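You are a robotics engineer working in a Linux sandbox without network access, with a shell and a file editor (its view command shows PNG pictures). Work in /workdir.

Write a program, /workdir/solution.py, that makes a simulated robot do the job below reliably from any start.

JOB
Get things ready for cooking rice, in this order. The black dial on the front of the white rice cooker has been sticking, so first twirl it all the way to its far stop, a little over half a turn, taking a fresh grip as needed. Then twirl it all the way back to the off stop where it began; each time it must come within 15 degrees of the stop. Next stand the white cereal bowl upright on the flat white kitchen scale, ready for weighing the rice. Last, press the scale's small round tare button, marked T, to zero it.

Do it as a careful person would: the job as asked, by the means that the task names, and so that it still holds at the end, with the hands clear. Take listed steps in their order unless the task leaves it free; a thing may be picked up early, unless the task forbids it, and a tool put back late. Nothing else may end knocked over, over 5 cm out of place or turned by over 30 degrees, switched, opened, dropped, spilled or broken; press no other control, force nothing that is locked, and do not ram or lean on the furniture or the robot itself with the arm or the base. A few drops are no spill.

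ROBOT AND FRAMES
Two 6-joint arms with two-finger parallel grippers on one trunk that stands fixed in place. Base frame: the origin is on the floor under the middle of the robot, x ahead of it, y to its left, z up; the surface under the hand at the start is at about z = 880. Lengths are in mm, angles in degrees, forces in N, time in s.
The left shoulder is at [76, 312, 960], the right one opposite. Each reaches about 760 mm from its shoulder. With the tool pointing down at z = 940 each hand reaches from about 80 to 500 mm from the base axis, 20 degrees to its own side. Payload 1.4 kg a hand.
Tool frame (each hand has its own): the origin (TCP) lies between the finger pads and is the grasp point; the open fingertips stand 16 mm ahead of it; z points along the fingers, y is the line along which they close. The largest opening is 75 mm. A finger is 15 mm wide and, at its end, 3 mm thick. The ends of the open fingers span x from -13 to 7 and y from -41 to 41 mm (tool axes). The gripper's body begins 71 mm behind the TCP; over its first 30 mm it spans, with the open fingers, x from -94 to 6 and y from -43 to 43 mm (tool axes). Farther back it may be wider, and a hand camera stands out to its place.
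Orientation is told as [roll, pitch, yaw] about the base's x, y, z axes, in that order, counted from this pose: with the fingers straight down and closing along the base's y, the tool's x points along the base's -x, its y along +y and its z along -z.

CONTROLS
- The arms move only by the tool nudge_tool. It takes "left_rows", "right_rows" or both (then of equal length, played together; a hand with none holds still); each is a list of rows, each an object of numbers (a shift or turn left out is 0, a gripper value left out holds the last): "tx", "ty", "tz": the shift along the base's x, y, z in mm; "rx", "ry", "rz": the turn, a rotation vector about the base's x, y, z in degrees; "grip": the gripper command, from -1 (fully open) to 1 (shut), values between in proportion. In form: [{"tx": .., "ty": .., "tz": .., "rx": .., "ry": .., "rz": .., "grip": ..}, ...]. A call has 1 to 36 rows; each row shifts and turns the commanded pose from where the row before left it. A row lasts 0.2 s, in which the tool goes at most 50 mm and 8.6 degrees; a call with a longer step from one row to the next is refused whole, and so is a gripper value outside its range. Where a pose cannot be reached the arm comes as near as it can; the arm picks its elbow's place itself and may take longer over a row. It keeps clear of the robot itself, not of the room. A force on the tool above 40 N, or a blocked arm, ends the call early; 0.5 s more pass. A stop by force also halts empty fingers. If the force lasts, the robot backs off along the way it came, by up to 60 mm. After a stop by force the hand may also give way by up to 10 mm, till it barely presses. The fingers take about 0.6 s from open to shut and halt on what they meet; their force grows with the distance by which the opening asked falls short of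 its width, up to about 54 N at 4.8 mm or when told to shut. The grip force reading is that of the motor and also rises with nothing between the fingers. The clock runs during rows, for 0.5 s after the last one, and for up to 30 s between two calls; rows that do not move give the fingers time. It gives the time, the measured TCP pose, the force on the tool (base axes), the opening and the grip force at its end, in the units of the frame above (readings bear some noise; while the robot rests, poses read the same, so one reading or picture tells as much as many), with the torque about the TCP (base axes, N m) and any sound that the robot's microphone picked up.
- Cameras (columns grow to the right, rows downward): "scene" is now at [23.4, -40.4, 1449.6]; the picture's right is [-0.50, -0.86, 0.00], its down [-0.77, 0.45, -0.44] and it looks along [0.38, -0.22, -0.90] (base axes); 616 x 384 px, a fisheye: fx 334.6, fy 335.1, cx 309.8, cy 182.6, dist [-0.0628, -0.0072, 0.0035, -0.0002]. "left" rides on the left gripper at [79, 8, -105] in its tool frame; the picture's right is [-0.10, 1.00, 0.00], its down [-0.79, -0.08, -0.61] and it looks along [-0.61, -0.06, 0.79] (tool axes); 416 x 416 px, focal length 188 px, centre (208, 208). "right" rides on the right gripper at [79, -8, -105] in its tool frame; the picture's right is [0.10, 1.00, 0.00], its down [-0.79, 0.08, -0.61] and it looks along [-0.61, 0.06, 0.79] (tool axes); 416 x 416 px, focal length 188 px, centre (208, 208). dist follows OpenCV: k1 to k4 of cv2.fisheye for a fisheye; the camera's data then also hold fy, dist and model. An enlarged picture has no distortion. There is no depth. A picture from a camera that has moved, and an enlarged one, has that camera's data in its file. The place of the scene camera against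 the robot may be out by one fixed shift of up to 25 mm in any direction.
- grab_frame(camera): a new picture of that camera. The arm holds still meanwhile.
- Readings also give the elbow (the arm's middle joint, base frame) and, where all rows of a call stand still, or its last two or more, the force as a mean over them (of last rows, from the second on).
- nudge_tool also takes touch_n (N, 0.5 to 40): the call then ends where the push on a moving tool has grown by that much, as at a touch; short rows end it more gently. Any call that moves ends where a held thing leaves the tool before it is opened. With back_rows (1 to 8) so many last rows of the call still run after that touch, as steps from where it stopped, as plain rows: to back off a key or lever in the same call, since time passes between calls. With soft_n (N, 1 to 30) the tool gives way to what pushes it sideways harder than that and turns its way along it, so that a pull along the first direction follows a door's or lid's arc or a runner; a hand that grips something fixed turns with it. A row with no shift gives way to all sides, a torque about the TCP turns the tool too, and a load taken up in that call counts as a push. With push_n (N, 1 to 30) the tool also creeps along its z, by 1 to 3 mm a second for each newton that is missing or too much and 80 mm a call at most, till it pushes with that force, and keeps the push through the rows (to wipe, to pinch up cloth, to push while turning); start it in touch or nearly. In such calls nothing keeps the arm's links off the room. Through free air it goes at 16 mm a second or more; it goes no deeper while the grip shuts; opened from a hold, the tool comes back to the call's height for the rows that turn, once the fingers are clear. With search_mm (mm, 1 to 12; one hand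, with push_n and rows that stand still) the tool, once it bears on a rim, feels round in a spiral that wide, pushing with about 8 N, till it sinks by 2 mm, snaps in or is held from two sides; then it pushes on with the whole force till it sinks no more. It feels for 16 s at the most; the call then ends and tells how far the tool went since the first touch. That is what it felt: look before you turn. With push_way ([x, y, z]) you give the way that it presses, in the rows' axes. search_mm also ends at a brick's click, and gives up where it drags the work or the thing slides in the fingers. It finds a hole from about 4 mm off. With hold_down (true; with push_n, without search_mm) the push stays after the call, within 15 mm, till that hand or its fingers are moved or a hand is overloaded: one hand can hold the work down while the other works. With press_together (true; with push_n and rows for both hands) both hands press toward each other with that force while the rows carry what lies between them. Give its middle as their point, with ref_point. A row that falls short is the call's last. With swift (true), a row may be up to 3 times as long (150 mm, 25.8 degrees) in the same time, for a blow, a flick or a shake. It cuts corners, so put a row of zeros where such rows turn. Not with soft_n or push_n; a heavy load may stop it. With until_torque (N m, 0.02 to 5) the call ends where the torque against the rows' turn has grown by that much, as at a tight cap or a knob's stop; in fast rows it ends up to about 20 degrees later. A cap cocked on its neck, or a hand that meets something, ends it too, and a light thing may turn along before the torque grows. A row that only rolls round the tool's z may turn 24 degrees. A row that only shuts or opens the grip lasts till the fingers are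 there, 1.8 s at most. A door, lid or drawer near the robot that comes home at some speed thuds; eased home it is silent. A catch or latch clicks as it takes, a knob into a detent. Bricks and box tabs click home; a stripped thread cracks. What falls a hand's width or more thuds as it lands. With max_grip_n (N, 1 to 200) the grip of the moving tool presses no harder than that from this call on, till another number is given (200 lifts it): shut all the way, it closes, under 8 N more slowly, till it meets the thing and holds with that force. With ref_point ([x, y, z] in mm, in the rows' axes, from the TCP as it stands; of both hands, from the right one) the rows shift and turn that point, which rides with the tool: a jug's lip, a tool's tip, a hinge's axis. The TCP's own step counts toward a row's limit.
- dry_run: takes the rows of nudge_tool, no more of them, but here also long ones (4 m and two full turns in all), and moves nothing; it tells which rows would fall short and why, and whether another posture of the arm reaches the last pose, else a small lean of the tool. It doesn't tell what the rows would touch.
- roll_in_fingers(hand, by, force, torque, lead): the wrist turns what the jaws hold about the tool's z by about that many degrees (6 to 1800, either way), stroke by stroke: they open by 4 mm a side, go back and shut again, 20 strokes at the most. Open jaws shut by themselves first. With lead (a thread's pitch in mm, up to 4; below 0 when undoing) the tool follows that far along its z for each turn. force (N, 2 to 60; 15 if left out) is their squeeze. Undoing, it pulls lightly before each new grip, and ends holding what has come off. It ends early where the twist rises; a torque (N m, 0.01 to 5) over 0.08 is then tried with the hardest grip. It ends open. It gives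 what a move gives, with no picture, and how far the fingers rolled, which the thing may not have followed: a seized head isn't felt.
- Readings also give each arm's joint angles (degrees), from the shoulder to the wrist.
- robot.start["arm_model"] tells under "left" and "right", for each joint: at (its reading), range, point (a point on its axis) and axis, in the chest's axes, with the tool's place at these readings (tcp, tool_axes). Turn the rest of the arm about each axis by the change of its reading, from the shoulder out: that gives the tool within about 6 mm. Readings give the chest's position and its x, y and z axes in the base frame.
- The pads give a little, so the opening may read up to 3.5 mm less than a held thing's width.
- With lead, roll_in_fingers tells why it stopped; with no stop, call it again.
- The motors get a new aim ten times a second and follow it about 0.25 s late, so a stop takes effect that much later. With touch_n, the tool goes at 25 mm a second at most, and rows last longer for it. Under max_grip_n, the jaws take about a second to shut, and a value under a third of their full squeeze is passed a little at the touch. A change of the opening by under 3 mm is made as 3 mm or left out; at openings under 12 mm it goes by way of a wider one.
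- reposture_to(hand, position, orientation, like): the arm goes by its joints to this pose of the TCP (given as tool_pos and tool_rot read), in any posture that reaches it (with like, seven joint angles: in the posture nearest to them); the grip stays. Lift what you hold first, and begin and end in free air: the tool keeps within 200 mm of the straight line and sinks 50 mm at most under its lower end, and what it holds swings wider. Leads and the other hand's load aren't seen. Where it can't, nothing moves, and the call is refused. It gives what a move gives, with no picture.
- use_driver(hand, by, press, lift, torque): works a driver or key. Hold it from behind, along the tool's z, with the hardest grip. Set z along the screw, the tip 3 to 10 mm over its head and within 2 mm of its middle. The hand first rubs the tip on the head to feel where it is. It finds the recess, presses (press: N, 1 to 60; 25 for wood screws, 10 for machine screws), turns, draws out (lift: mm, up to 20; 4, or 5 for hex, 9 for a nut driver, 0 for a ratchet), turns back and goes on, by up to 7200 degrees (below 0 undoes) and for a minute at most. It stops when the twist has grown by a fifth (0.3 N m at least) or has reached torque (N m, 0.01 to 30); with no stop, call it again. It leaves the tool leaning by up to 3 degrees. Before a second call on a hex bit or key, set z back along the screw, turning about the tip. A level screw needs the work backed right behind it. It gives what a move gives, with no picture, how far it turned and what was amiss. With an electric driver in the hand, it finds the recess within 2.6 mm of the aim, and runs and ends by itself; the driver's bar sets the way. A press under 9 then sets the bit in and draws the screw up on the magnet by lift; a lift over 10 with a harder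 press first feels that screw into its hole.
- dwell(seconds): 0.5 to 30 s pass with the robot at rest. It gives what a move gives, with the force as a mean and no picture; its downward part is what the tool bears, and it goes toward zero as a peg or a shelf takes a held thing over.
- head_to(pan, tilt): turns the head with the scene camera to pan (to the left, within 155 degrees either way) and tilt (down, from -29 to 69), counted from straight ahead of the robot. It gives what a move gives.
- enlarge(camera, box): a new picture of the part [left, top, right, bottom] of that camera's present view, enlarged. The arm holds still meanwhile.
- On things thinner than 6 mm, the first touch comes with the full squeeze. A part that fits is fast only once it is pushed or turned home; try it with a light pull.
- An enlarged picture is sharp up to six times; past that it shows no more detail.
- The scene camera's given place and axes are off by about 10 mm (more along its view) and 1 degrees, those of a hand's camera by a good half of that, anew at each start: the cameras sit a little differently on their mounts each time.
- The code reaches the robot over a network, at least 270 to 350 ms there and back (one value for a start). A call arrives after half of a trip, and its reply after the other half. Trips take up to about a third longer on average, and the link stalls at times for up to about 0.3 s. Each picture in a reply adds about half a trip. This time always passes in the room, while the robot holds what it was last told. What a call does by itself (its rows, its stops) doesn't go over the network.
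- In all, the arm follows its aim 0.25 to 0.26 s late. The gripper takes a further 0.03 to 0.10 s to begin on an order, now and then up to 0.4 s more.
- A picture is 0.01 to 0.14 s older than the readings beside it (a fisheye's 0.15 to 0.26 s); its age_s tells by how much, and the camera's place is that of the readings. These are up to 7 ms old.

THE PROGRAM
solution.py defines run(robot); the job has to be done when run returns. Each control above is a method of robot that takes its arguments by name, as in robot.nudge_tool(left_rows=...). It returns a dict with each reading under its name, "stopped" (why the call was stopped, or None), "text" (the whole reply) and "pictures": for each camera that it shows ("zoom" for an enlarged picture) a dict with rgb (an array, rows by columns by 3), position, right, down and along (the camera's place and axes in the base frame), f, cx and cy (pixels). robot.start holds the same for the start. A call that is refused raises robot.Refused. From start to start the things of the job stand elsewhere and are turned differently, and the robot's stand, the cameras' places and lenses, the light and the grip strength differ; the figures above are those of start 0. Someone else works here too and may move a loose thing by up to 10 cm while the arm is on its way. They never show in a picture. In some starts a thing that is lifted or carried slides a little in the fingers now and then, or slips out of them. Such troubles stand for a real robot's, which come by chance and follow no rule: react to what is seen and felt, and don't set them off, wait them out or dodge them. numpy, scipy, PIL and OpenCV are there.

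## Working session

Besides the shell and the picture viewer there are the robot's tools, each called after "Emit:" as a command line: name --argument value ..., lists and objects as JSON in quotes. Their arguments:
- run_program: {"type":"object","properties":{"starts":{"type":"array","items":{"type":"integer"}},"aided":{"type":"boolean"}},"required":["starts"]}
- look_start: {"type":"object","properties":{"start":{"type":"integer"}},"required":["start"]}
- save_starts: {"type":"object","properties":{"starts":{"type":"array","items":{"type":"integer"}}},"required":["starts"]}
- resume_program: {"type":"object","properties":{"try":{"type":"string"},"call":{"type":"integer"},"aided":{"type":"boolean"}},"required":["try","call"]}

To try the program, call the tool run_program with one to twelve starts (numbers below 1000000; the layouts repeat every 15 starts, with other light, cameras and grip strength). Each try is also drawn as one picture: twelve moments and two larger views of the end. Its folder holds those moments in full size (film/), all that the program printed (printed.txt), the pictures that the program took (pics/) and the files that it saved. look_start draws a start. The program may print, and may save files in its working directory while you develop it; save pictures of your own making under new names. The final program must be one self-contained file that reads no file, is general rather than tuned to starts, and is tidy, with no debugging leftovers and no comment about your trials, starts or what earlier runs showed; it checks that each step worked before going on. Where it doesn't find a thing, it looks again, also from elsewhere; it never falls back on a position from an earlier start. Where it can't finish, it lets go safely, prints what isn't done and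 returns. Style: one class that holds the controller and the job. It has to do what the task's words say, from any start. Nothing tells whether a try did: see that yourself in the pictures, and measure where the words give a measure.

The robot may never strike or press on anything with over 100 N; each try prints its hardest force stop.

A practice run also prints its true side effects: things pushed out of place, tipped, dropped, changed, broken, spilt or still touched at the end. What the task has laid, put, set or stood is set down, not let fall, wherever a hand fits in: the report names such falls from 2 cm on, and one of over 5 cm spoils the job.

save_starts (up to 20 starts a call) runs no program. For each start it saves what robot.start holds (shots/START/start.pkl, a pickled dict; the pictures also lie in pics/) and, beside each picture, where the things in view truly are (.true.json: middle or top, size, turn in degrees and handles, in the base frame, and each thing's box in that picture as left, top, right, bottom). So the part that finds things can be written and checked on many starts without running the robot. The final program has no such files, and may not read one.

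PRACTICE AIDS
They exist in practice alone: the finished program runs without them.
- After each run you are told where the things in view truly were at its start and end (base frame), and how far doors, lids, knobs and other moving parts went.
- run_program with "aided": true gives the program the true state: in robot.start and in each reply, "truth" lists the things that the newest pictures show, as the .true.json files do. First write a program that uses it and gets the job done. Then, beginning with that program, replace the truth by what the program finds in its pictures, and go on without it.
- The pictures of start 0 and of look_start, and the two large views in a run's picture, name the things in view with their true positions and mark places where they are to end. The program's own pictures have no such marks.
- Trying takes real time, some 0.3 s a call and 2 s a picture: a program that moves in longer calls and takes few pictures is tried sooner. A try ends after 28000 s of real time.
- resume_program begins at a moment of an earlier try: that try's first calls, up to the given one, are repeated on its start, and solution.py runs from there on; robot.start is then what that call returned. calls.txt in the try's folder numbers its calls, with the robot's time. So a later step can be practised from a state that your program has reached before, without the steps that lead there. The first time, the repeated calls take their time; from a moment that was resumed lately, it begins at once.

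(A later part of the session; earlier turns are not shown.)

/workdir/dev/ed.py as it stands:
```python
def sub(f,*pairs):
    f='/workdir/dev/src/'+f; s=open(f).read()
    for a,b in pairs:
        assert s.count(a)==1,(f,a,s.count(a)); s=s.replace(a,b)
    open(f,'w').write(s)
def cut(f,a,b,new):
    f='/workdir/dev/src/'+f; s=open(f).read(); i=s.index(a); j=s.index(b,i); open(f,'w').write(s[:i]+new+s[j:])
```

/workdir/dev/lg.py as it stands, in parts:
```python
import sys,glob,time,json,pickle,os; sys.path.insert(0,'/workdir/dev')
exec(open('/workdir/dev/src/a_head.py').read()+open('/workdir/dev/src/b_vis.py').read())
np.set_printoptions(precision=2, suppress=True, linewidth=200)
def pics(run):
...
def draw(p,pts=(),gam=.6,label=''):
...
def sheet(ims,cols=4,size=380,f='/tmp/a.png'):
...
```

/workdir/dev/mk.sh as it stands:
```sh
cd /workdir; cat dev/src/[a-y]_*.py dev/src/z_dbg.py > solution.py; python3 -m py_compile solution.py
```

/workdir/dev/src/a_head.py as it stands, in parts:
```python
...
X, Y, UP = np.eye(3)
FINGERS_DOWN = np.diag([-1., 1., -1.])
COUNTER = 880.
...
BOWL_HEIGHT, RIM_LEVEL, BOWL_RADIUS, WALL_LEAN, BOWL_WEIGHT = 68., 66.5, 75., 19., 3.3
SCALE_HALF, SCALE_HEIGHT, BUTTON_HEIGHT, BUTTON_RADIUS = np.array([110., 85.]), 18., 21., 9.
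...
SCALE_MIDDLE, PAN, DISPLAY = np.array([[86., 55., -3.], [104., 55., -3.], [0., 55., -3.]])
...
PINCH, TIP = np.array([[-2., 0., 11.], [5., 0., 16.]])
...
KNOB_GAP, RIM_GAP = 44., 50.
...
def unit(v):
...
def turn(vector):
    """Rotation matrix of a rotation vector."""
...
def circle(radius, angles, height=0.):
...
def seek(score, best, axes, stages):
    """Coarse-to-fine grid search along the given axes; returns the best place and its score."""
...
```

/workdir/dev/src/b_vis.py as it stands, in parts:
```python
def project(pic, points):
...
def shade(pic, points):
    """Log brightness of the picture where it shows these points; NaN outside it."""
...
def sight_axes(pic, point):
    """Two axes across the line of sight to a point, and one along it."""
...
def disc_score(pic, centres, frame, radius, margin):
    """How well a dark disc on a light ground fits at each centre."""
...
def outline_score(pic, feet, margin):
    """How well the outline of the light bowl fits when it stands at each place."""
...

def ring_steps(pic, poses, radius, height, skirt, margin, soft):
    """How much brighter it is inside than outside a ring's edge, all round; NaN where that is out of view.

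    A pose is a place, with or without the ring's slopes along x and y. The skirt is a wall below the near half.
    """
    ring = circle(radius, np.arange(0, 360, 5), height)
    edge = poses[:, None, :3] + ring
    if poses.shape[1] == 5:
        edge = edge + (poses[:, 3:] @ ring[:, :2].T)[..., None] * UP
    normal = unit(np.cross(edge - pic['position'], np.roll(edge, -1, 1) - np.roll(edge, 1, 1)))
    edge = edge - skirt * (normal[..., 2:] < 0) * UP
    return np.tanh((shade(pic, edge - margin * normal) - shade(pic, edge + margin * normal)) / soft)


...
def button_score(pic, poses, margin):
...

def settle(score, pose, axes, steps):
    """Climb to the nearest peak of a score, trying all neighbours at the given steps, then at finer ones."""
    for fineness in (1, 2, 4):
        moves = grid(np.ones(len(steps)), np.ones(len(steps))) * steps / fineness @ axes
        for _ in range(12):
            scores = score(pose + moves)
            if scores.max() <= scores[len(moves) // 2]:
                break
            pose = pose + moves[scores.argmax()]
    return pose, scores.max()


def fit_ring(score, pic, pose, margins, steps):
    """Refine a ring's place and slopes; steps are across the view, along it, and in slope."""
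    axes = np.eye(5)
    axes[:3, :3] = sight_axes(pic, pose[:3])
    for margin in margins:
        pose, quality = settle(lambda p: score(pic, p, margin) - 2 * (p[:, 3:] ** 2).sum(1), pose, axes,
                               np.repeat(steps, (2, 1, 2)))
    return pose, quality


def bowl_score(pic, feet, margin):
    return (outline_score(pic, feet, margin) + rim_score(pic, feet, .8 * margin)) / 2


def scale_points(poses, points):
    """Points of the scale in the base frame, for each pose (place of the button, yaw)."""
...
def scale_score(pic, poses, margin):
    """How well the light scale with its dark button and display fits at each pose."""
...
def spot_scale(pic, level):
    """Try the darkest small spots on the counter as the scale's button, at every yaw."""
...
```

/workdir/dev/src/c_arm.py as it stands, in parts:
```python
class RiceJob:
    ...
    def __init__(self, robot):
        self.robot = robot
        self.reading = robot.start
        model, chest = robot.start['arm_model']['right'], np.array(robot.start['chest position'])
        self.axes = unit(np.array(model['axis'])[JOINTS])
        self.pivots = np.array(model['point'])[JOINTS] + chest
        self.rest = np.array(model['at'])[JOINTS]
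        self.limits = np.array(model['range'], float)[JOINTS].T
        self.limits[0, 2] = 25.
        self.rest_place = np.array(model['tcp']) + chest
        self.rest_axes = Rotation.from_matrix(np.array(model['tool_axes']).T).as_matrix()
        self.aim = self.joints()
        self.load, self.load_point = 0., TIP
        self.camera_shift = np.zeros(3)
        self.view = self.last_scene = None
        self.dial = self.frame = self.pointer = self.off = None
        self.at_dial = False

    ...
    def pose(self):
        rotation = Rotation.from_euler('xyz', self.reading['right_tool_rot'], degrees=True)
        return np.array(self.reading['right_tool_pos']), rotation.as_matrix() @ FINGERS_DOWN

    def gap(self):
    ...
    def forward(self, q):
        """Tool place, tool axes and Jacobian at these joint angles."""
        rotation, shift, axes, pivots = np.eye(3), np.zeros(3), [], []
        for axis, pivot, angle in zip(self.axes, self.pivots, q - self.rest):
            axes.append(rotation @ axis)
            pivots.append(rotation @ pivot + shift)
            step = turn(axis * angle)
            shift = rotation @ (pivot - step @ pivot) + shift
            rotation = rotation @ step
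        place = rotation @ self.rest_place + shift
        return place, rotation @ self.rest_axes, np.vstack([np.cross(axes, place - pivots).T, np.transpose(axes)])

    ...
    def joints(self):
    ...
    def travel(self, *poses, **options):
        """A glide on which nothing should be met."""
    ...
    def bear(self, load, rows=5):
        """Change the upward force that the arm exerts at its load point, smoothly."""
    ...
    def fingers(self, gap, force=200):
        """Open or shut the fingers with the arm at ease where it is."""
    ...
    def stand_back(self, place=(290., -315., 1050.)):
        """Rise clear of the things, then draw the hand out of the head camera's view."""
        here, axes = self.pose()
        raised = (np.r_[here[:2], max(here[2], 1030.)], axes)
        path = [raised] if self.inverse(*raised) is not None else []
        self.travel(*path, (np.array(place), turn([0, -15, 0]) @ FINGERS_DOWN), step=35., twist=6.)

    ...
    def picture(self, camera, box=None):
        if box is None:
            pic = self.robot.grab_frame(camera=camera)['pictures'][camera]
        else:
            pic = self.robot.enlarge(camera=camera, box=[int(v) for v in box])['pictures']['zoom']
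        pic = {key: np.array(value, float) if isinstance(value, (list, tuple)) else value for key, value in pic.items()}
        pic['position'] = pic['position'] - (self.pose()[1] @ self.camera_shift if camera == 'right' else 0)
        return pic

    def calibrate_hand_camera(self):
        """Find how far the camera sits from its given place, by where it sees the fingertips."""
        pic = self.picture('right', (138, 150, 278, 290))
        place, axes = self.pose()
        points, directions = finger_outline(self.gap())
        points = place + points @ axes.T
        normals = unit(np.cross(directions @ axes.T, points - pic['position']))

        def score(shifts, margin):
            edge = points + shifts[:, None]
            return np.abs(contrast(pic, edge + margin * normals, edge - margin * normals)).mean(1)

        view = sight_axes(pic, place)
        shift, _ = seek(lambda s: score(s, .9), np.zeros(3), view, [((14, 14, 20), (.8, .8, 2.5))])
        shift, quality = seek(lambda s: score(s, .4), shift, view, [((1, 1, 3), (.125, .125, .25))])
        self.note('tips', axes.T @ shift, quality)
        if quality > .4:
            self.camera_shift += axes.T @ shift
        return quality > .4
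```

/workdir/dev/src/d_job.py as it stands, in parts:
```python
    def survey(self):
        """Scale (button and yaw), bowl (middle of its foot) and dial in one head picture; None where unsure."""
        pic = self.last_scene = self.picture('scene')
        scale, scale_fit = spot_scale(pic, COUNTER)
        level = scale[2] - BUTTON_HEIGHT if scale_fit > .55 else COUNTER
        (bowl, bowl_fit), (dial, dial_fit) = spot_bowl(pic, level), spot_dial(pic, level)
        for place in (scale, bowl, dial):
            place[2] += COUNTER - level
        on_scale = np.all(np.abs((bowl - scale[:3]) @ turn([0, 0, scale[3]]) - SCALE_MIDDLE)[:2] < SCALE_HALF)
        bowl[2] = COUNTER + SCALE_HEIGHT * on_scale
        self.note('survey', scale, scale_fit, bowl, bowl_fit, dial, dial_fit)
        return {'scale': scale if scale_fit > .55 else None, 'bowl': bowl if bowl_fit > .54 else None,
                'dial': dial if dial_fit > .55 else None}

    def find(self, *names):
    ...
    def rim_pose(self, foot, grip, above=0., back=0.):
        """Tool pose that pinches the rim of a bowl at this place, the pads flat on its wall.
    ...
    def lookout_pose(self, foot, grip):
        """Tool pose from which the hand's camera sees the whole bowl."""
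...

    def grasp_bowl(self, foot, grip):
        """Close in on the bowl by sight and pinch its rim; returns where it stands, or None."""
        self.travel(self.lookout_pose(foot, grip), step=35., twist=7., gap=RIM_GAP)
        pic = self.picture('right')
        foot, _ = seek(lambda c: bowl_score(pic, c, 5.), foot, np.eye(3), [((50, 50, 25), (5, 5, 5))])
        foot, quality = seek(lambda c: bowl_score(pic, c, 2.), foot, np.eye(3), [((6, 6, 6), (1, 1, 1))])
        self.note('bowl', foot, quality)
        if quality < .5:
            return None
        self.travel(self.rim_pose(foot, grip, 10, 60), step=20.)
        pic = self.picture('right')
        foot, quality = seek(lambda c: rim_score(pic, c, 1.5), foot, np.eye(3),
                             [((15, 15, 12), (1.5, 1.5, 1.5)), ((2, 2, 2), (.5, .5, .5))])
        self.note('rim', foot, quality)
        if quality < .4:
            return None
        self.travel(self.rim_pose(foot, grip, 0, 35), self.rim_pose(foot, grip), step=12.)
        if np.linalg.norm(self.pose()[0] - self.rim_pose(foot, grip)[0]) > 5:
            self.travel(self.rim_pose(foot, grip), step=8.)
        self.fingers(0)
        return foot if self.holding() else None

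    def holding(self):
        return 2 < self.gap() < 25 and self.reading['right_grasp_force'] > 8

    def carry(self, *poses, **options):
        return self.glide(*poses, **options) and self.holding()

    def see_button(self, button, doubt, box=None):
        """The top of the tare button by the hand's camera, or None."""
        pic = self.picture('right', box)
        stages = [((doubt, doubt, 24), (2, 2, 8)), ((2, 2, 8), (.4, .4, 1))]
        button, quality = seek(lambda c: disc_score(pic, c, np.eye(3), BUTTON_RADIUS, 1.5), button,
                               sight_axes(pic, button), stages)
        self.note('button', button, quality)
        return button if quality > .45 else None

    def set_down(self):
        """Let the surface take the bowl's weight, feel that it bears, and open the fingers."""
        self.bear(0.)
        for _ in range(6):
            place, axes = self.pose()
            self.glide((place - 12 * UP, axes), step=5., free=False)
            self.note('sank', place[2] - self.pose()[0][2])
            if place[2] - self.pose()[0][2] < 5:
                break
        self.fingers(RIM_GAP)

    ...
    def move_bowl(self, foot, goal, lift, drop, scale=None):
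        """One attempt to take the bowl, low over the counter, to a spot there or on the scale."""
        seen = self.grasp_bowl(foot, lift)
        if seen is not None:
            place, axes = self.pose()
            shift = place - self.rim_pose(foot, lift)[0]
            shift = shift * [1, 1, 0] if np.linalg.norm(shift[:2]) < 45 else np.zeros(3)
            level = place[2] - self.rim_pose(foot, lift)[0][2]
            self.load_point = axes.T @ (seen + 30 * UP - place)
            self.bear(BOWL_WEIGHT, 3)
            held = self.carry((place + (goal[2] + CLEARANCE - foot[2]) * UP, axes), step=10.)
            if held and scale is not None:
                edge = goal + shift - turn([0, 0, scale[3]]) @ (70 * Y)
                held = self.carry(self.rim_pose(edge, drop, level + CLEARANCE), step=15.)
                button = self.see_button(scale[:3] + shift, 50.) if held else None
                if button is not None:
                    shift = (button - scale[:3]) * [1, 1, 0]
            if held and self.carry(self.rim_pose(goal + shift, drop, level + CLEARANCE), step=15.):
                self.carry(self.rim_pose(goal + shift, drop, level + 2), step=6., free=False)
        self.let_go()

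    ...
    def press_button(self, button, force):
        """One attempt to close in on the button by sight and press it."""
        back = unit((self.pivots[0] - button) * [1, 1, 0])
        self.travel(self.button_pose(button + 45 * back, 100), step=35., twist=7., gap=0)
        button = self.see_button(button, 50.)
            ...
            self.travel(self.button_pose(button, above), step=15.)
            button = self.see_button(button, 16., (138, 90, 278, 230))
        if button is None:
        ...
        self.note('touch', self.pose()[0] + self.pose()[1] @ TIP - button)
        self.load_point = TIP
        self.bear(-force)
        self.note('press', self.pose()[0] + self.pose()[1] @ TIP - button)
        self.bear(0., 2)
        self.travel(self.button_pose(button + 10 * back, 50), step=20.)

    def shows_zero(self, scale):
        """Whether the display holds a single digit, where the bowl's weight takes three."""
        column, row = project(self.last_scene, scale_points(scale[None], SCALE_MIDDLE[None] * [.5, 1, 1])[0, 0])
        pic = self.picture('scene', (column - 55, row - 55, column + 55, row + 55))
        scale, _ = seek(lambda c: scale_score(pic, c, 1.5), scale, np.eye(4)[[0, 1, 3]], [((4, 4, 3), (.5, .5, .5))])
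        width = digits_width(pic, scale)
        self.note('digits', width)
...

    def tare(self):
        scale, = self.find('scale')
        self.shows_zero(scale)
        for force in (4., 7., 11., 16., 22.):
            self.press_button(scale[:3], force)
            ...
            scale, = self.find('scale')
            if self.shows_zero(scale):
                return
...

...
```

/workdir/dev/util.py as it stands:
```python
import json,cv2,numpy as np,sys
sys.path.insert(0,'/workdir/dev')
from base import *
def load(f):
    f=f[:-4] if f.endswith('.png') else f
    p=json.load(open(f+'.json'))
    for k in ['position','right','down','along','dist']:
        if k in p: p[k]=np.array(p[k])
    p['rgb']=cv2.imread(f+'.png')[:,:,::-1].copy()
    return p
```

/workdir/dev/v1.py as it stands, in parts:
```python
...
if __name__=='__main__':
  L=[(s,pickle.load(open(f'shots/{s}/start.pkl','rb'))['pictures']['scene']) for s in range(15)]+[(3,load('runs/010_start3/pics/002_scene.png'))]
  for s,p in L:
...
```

View /tmp/a.png

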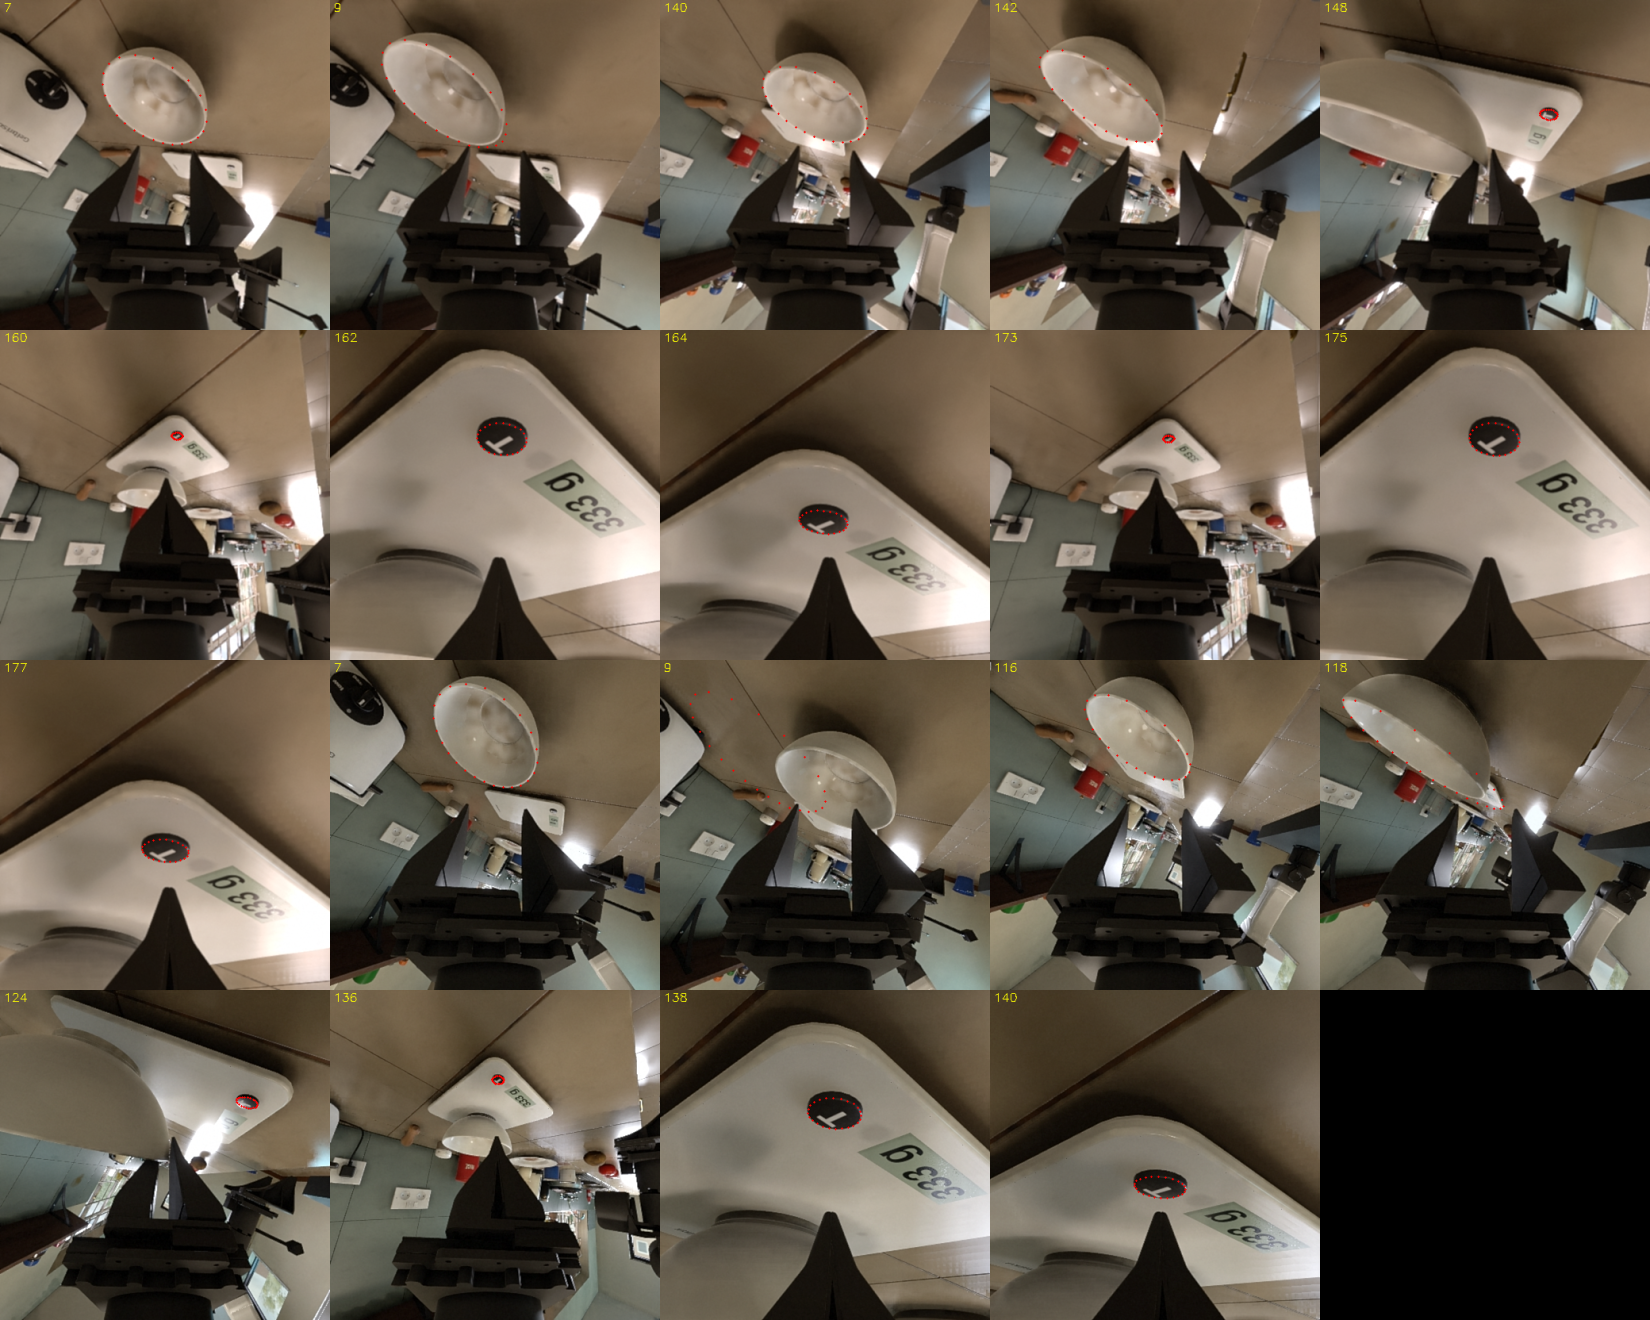

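```bash
cd /workdir; cat > /tmp/t.py <<'E'
exec(open('/workdir/dev/lg.py').read())
from util import load
def lin(p,P,g=1.):
    uv=project(p,P)-.5; return map_coordinates((p['rgb'].mean(2)/255)**g,[uv[...,1],uv[...,0]],order=1)
def edge(p,P,d,w,g):
    t=np.linspace(-w,w,81); v=lin(p,P+t[:,None]*d,g); h=(v[:8].mean()+v[-8:].mean())/2; return t[np.abs(v-h).argmin()]
Z=[load('runs/010_start3/pics/003_zoom.png'),pics('012')[128],pics('013_start1')[158],pics('013_start6')[134]]
S=[load('runs/010_start3/pics/002_scene.png'),pics('012')[127],pics('013_start1')[157],pics('013_start6')[133]]
for z,s in zip(Z,S):
    c,q=spot_scale(s,880); ax=np.eye(4); ax[:3,:3]=sight_axes(z,c[:3]); c,q=settle(lambda c:scale_score(z,c,1.5),c,ax,np.array([1,1,4,.5]))
    F=turn([0,0,c[3]]); y=F[:,1]; W=lambda v:c[:3]+F@np.array(v,float)
    b,_=seek(lambda c:button_score(z,c,.8),c[:3],np.eye(3),[((4,4,0),(.2,.2,1))])
    for g in (1,2.2):
        w=np.mean([170+edge(z,W([x,140,-3]),y,4,g)+edge(z,W([x,-30,-3]),-y,4,g) for x in (15,25,35)])
        d=18+edge(z,b+9*y,y,2.5,g)+edge(z,b-9*y,-y,2.5,g); D=60+edge(z,W([9,85,-3]),y,3,g)+edge(z,W([9,25,-3]),-y,3,g)
        print(g,'level',round(c[2]-21,1),'width',round(w,1),'button',round(d*170/w,2),'display',round(D*170/w,1),end=' | ')
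    print()
for run,ns in (('012',(133,136,139,141,143)),('013_start1',(162,164,177)),('013_start6',(138,140))):
    P=pics(run)
    for n in ns:
        p=P[n]; c0=np.array({'012':[444,33,900.],'013_start1':[447,50,905.],'013_start6':[499,36,893.]}[run])
        c0,_=seek(lambda c:button_score(p,c,1.5),c0,sight_axes(p,c0),[((6,6,12),(1,1,6))]); e,q=fit_ring(button_score,p,np.r_[c0,0,0],(1.,.4),(.4,3,.03))
        a=unit(np.cross(e[:3]-p['position'],UP)); m=e[:3]-1.2*UP
        print(run,n,e[:3].round(1),[round(18+edge(p,m+9*a,a,1.5,g)+edge(p,m-9*a,-a,1.5,g),2) for g in (1,2.2)],'dist',np.linalg.norm(e[:3]-p['position']).round(1),'tip',(p['tool'][0]+p['tool'][1]@[6,0,16]).round(1))
E
python3 /tmp/t.py | sed 's/np.float64//g'
```

```text
1 level 904.1 width 169.0 button 17.54 display 60.1 | 2.2 level 904.1 width 168.7 button 17.95 display 60.2 | 
1 level 889.0 width 170.2 button 17.73 display 60.1 | 2.2 level 889.0 width 169.9 button 17.95 display 60.4 | 
1 level 870.6 width 170.0 button 17.75 display 60.3 | 2.2 level 870.6 width 169.8 button 18.02 display 60.4 | 
1 level 875.2 width 171.5 button 17.72 display 60.3 | 2.2 level 875.2 width 171.3 button 18.05 display 60.4 | 
012 133 [451.4  40.5 892.7] [(17.92), (18.08)] dist 177.3 tip [442.9  33.4 947.3]
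012 136 [451.6  41.6 894.3] [(17.96), (18.08)] dist 161.0 tip [443.5  34.  919.1]
012 139 [451.3  41.3 895.3] [(17.89), (18.0)] dist 155.1 tip [443.5  33.6 906.9]
012 141 [454.2  41.7 895.1] [(18.15), (18.23)] dist 156.5 tip [443.   31.1 899.3]
012 143 [464.5  53.8 888. ] [(20.06), (20.14)] dist 170.6 tip [443.5  33.6 896.6]
013_start1 162 [447.5  52.5 904. ] [(17.92), (18.19)] dist 174.7 tip [440.5  47.4 953.3]
013_start1 164 [448.9  50.3 906.4] [(17.81), (18.0)] dist 169.4 tip [433.5  39.2 927.6]
013_start1 177 [449.   50.3 906.5] [(17.74), (17.92)] dist 173.8 tip [431.4  35.7 930.2]
013_start6 138 [499.3  36.9 892.9] [(17.66), (18.64)] dist 158.1 tip [494.6  33.4 930.3]
013_start6 140 [502.3  36.5 893.6] [(17.55), (18.86)] dist 156.9 tip [488.8  26.4 909.1]
```

```bash
cd /workdir; cat > /tmp/t.py <<'E'
exec(open('/workdir/dev/lg.py').read())
P=pics('012'); ims=[]
for n in (139,141,143,145,147):
    p=P[n]; t=p['tool'][0]+np.array([[6,0,16],[6,2,15],[6,-2,15],[6,7.5,-12],[6,-7.5,-12.]])@p['tool'][1].T
    im=draw(p,[t],gam=.7,label=n); ims.append(cv2.resize(im[210:380,120:300],None,fx=2.5,fy=2.5,interpolation=cv2.INTER_CUBIC)); print(n,np.linalg.norm(t[0]-p['position']).round(1),t[0].round(1),p['f'])
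sheet(ims,3,450)
E
python3 /tmp/t.py; grep tips runs/012_start5/log.txt
```

```text
139 140.4 [443.5  33.6 906.9] 649.9
141 140.6 [443.   31.1 899.3] 649.9
143 140.3 [443.5  33.6 896.6] 649.9
145 140.0 [447.8  36.3 895.9] 649.9
147 139.7 [462.4  48.7 895.2] 649.9
#3 tips [ 3.57 -0.47  0.56] 0.91
```

View /tmp/a.png

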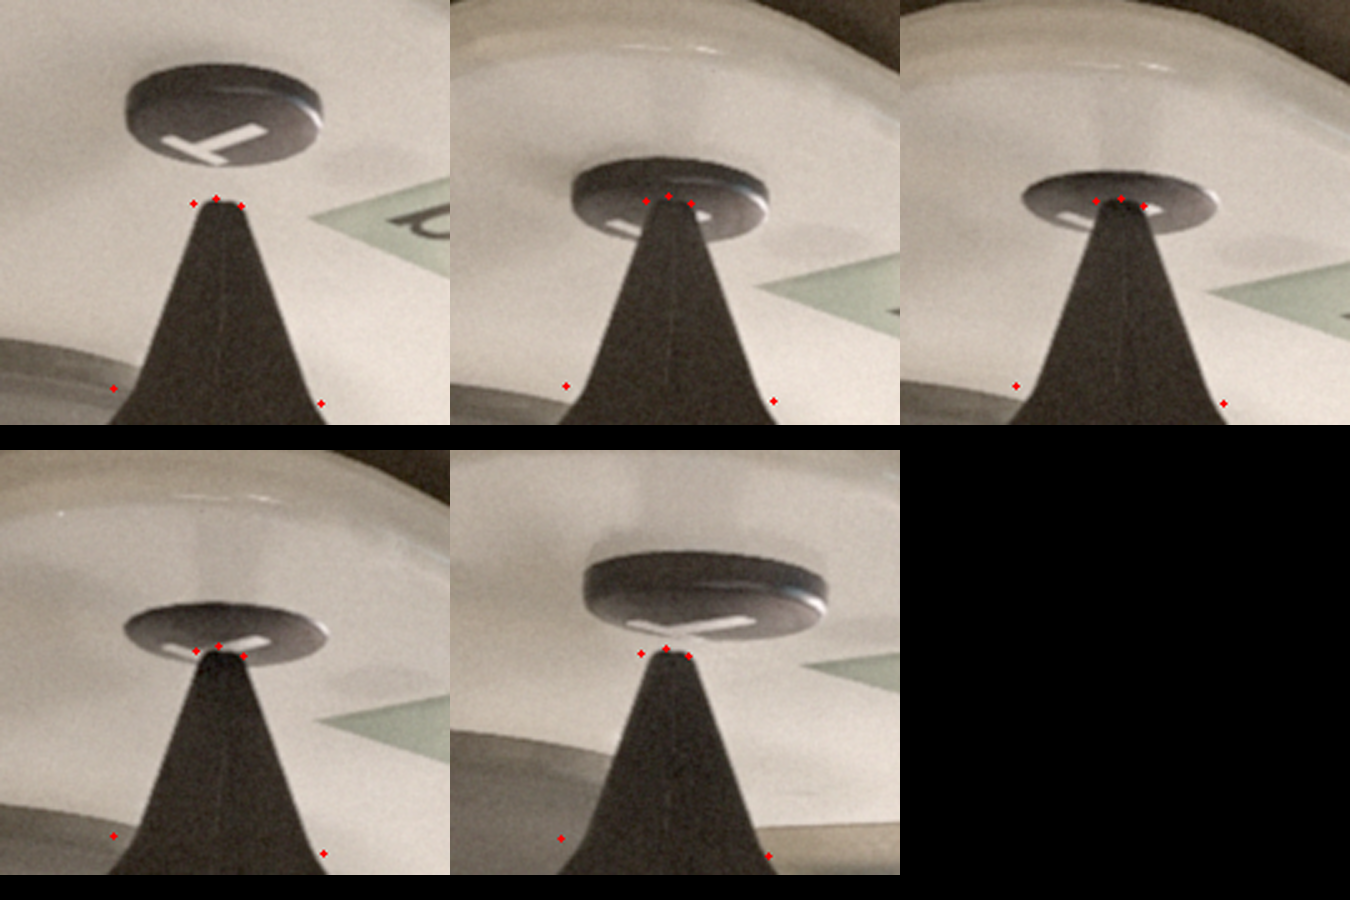

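```bash
cd /workdir; python3 - <<'E'
exec(open('dev/ed.py').read())
cut('b_vis.py','def ring_steps','def settle','''def ring_shades(pic, poses, radius, height, skirt, margin):
    """Shades just inside and just outside a ring's edge, all round, for each pose.

    A pose is a place, with or without the ring's slopes along x and y. The skirt is a wall below the near half.
    """
    ring = circle(radius, np.arange(0, 360, 5), height)
    edge = poses[:, None, :3] + ring
    if poses.shape[1] == 5:
        edge = edge + (poses[:, 3:] @ ring[:, :2].T)[..., None] * UP
    normal = unit(np.cross(edge - pic['position'], np.roll(edge, -1, 1) - np.roll(edge, 1, 1)))
    edge = edge - skirt * (normal[..., 2:] < 0) * UP
    return shade(pic, edge - margin * normal), shade(pic, edge + margin * normal)


def rim_score(pic, poses, margin):
    """How well the bowl's rim fits, of which only a part may be in view."""
    inside, outside = ring_shades(pic, poses, BOWL_RADIUS - .5, RIM_LEVEL, 0., margin)
    steps = np.tanh((inside - outside) / .2)
    return np.nansum(np.maximum(steps, -.6 * steps), 1) / np.maximum(np.isfinite(steps).sum(1), steps.shape[1] / 2)


def button_score(pic, poses, margin):
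    """How well the dark button fits, on plain brightness, so that blur does not change its size."""
    inside, outside = ring_shades(pic, poses, BUTTON_RADIUS - .1, 0., 2.6, margin)
    return np.nan_to_num(np.exp(outside) - np.exp(inside)).mean(1) / np.exp(np.median(pic['shade'][::8, ::8]))


''')
sub('c_arm.py',("        self.aim = self.joints()\n        self.load","        self.skew = np.eye(3)\n        self.aim = self.joints()\n        self.load"),
 ("rotation.as_matrix() @ FINGERS_DOWN\n","rotation.as_matrix() @ FINGERS_DOWN @ self.skew\n"),
 ("        return place, rotation @ self.rest_axes, np.vstack([np.cross(axes, place - pivots).T, np.transpose(axes)])","        jacobian = np.vstack([np.cross(axes, place - pivots).T, np.transpose(axes)])\n        return place, rotation @ self.rest_axes @ self.skew, jacobian"),
 ("""        pic['position'] = pic['position'] - (self.pose()[1] @ self.camera_shift if camera == 'right' else 0)
        return pic
""","""        if camera == 'right':
            place, axes = self.pose()
            righted = axes @ self.skew @ axes.T
            pic['position'] = place + righted @ (pic['position'] - place) - axes @ self.camera_shift
            pic.update({key: righted @ pic[key] for key in ('right', 'down', 'along')})
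        return pic

    def close_up(self, camera, pic, point, half):
        \"\"\"An enlarged picture round where a point shows in the camera's whole picture.\"\"\"
        middle = np.clip(project(pic, point), half, np.array(pic['rgb'].shape[1::-1]) - half)
        return self.picture(camera, np.r_[middle - half, middle + half])

    def level_by(self, ring):
        \"\"\"Correct the tool's read axes by how a level ring seems to slope; returns the ring's corrected middle.\"\"\"
        place, axes = self.pose()
        righting = turn(np.degrees(np.cross(unit(np.r_[-np.clip(ring[3:], -.15, .15), 1.]), UP)))
        self.skew = self.skew @ axes.T @ righting @ axes
        return place + righting @ (ring[:3] - place)
"""),
 ("        here, axes = self.pose()\n        raised","        self.skew = np.eye(3)\n        here, axes = self.pose()\n        raised"))
cut('d_job.py',"    def grasp_bowl","    def holding",'''    def grasp_bowl(self, foot, grip):
        """Close in on the bowl by sight and pinch its rim; False if it is not where it was, or not held."""
        self.travel(self.lookout_pose(foot, grip), step=35., twist=7., gap=RIM_GAP)
        pic = self.picture('right')
        foot, _ = seek(lambda c: bowl_score(pic, c, 5.), foot, np.eye(3), [((50, 50, 30), (5, 5, 5))])
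        ring, quality = fit_ring(rim_score, pic, np.r_[foot, 0, 0], (4., 2., 1.2), (2, 3, .03))
        self.note('bowl', ring[:3], ring[3:] * 57, quality)
        if quality < .5:
            return False
        foot = self.level_by(ring + [0, 0, RIM_LEVEL, 0, 0]) - RIM_LEVEL * UP
        self.travel(self.rim_pose(foot, grip, 15, 60), step=20.)
        pic = self.picture('right')
        seen, quality = seek(lambda c: bowl_score(pic, c, 1.6), foot, np.eye(3),
                             [((12, 12, 9), (1.5, 1.5, 1.5)), ((2, 2, 2), (.5, .5, .5))])
        self.note('rim', seen, seen - foot, quality)
        if quality < .5:
            return False
        pinch = self.rim_pose(seen, grip)
        self.travel(self.rim_pose(seen, grip, 0, 35), pinch, step=12.)
        if np.linalg.norm(self.pose()[0] - pinch[0]) > 5:
            self.travel(pinch, step=8., free=False)
        if self.pose()[0][2] - pinch[0][2] > 8:
            return False
        self.fingers(0)
        self.load_point = pinch[1].T @ (seen + 30 * UP - pinch[0])
        return self.holding()

''')
cut('d_job.py',"    def see_button","    def set_down",'''    def see_button(self, button, doubt):
        """The top of the tare button by the hand's camera, or None."""
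        pic = self.picture('right')
        button, _ = seek(lambda c: disc_score(pic, c, np.eye(3), BUTTON_RADIUS, 2.5), button,
                         sight_axes(pic, button), [((doubt, doubt, 16), (1.5, 1.5, 16))])
        pic = self.close_up('right', pic, button, 40)
        button, _ = seek(lambda c: button_score(pic, c, 1.5), button, sight_axes(pic, button), [((4, 4, 42), (1, 1, 6))])
        ring, quality = fit_ring(button_score, pic, np.r_[button, 0, 0], (1., .4), (.4, 3, .03))
        self.note('button', ring[:3], ring[3:] * 57, quality)
        return ring[:3] if quality > .2 else None

''')
sub('d_job.py',("""        seen = self.grasp_bowl(foot, lift)
        if seen is not None:
""","""        if self.grasp_bowl(foot, lift):
"""),("            self.load_point = axes.T @ (seen + 30 * UP - place)\n",""),
 ("self.see_button(button, 16., (138, 90, 278, 230))","self.see_button(button, 20.)"),
 ("""        column, row = project(self.last_scene, scale_points(scale[None], SCALE_MIDDLE[None] * [.5, 1, 1])[0, 0])
        pic = self.picture('scene', (column - 55, row - 55, column + 55, row + 55))
        scale, _ = seek(lambda c: scale_score(pic, c, 1.5), scale, np.eye(4)[[0, 1, 3]], [((4, 4, 3), (.5, .5, .5))])
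""","""        pic = self.picture('scene')
        scale, _ = spot_scale(pic, COUNTER)
        pic = self.close_up('scene', pic, scale_points(scale[None], DISPLAY[None] + 40 * X)[0, 0], 55)
        scale, _ = settle(lambda c: scale_score(pic, c, 1.5), scale, np.eye(4), np.ones(4))
"""),("def shows_zero(self, scale)","def shows_zero(self)"),("        self.shows_zero(scale)\n        for","        self.shows_zero()\n        for"),("if self.shows_zero(scale)","if self.shows_zero()"),
 ("pic = self.last_scene = self.picture","pic = self.picture"),
 ("        self.load_point = TIP\n        self.bear(-force)\n","        self.load_point = TIP\n        self.bear(-force)\n        self.picture('right', (168, 140, 248, 220))\n"))
sub('c_arm.py',("self.view = self.last_scene = None","self.view = None"))
cut('d_job.py',"        for place in (scale, bowl, dial)","        self.note('survey'",'''        on_scale = np.all(np.abs((bowl - scale[:3]) @ turn([0, 0, scale[3]]) - SCALE_MIDDLE)[:2] < SCALE_HALF)
        sight = bowl + RIM_LEVEL * UP - pic['position']
        bowl = bowl + sight * (level + SCALE_HEIGHT * on_scale - bowl[2]) / sight[2]
        for place in (scale, bowl, dial):
            place[2] += COUNTER - level
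''')
sub('b_vis.py',("def fit_ring","def fit_ring"),)
s=open('dev/src/b_vis.py').read()
s=s.replace("def settle(",'''def bowl_score(pic, feet, margin):
    return (outline_score(pic, feet, margin) + rim_score(pic, feet, .8 * margin)) / 2


def settle(''') if 'def bowl_score' not in s else s
open('dev/src/b_vis.py','w').write(s)
E
sh dev/mk.sh; cat > /tmp/t.py <<'E'
exec(open('/workdir/dev/lg.py').read())
for run,ns in (('012',(133,136,139,141)),('013_start1',(162,164,177)),('013_start6',(138,140))):
    P=pics(run)
    for n in ns:
        p=P[n]; c0=np.array({'012':[444,33,900.],'013_start1':[447,50,905.],'013_start6':[499,36,893.]}[run])
        c0,_=seek(lambda c:button_score(p,c,1.5),c0,sight_axes(p,c0),[((6,6,12),(1,1,6))]); e,q=fit_ring(button_score,p,np.r_[c0,0,0],(1.,.4),(.4,3,.03))
        print(run,n,e[:3].round(1),e[3:]*57,q.round(2),'dist',np.linalg.norm(e[:3]-p['position']).round(1))
E
python3 /tmp/t.py | sed 's/np.float64//g'
```

```text
012 133 [449.3  38.4 895.1] [-0.43 -2.14] 0.64 dist 173.6
012 136 [449.3  39.3 896.2] [-0.43 -2.14] 0.79 dist 157.2
012 139 [449.9  39.9 896.3] [-0.43 -1.71] 0.84 dist 152.9
012 141 [451.6  39.3 896.4] [-1.28 -2.99] 0.77 dist 152.7
013_start1 162 [444.5  49.5 907.1] [0.43 1.71] 0.63 dist 169.4
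013_start1 164 [446.6  47.9 908.1] [0.85 2.56] 0.79 dist 165.7
013_start1 177 [446.2  47.4 908.5] [0.43 2.56] 0.79 dist 169.3
013_start6 138 [497.4  35.3 894.6] [-2.56  0.43] 0.82 dist 155.1
013_start6 140 [499.7  34.3 895.2] [-2.56  0.43] 1.02 dist 153.2
```

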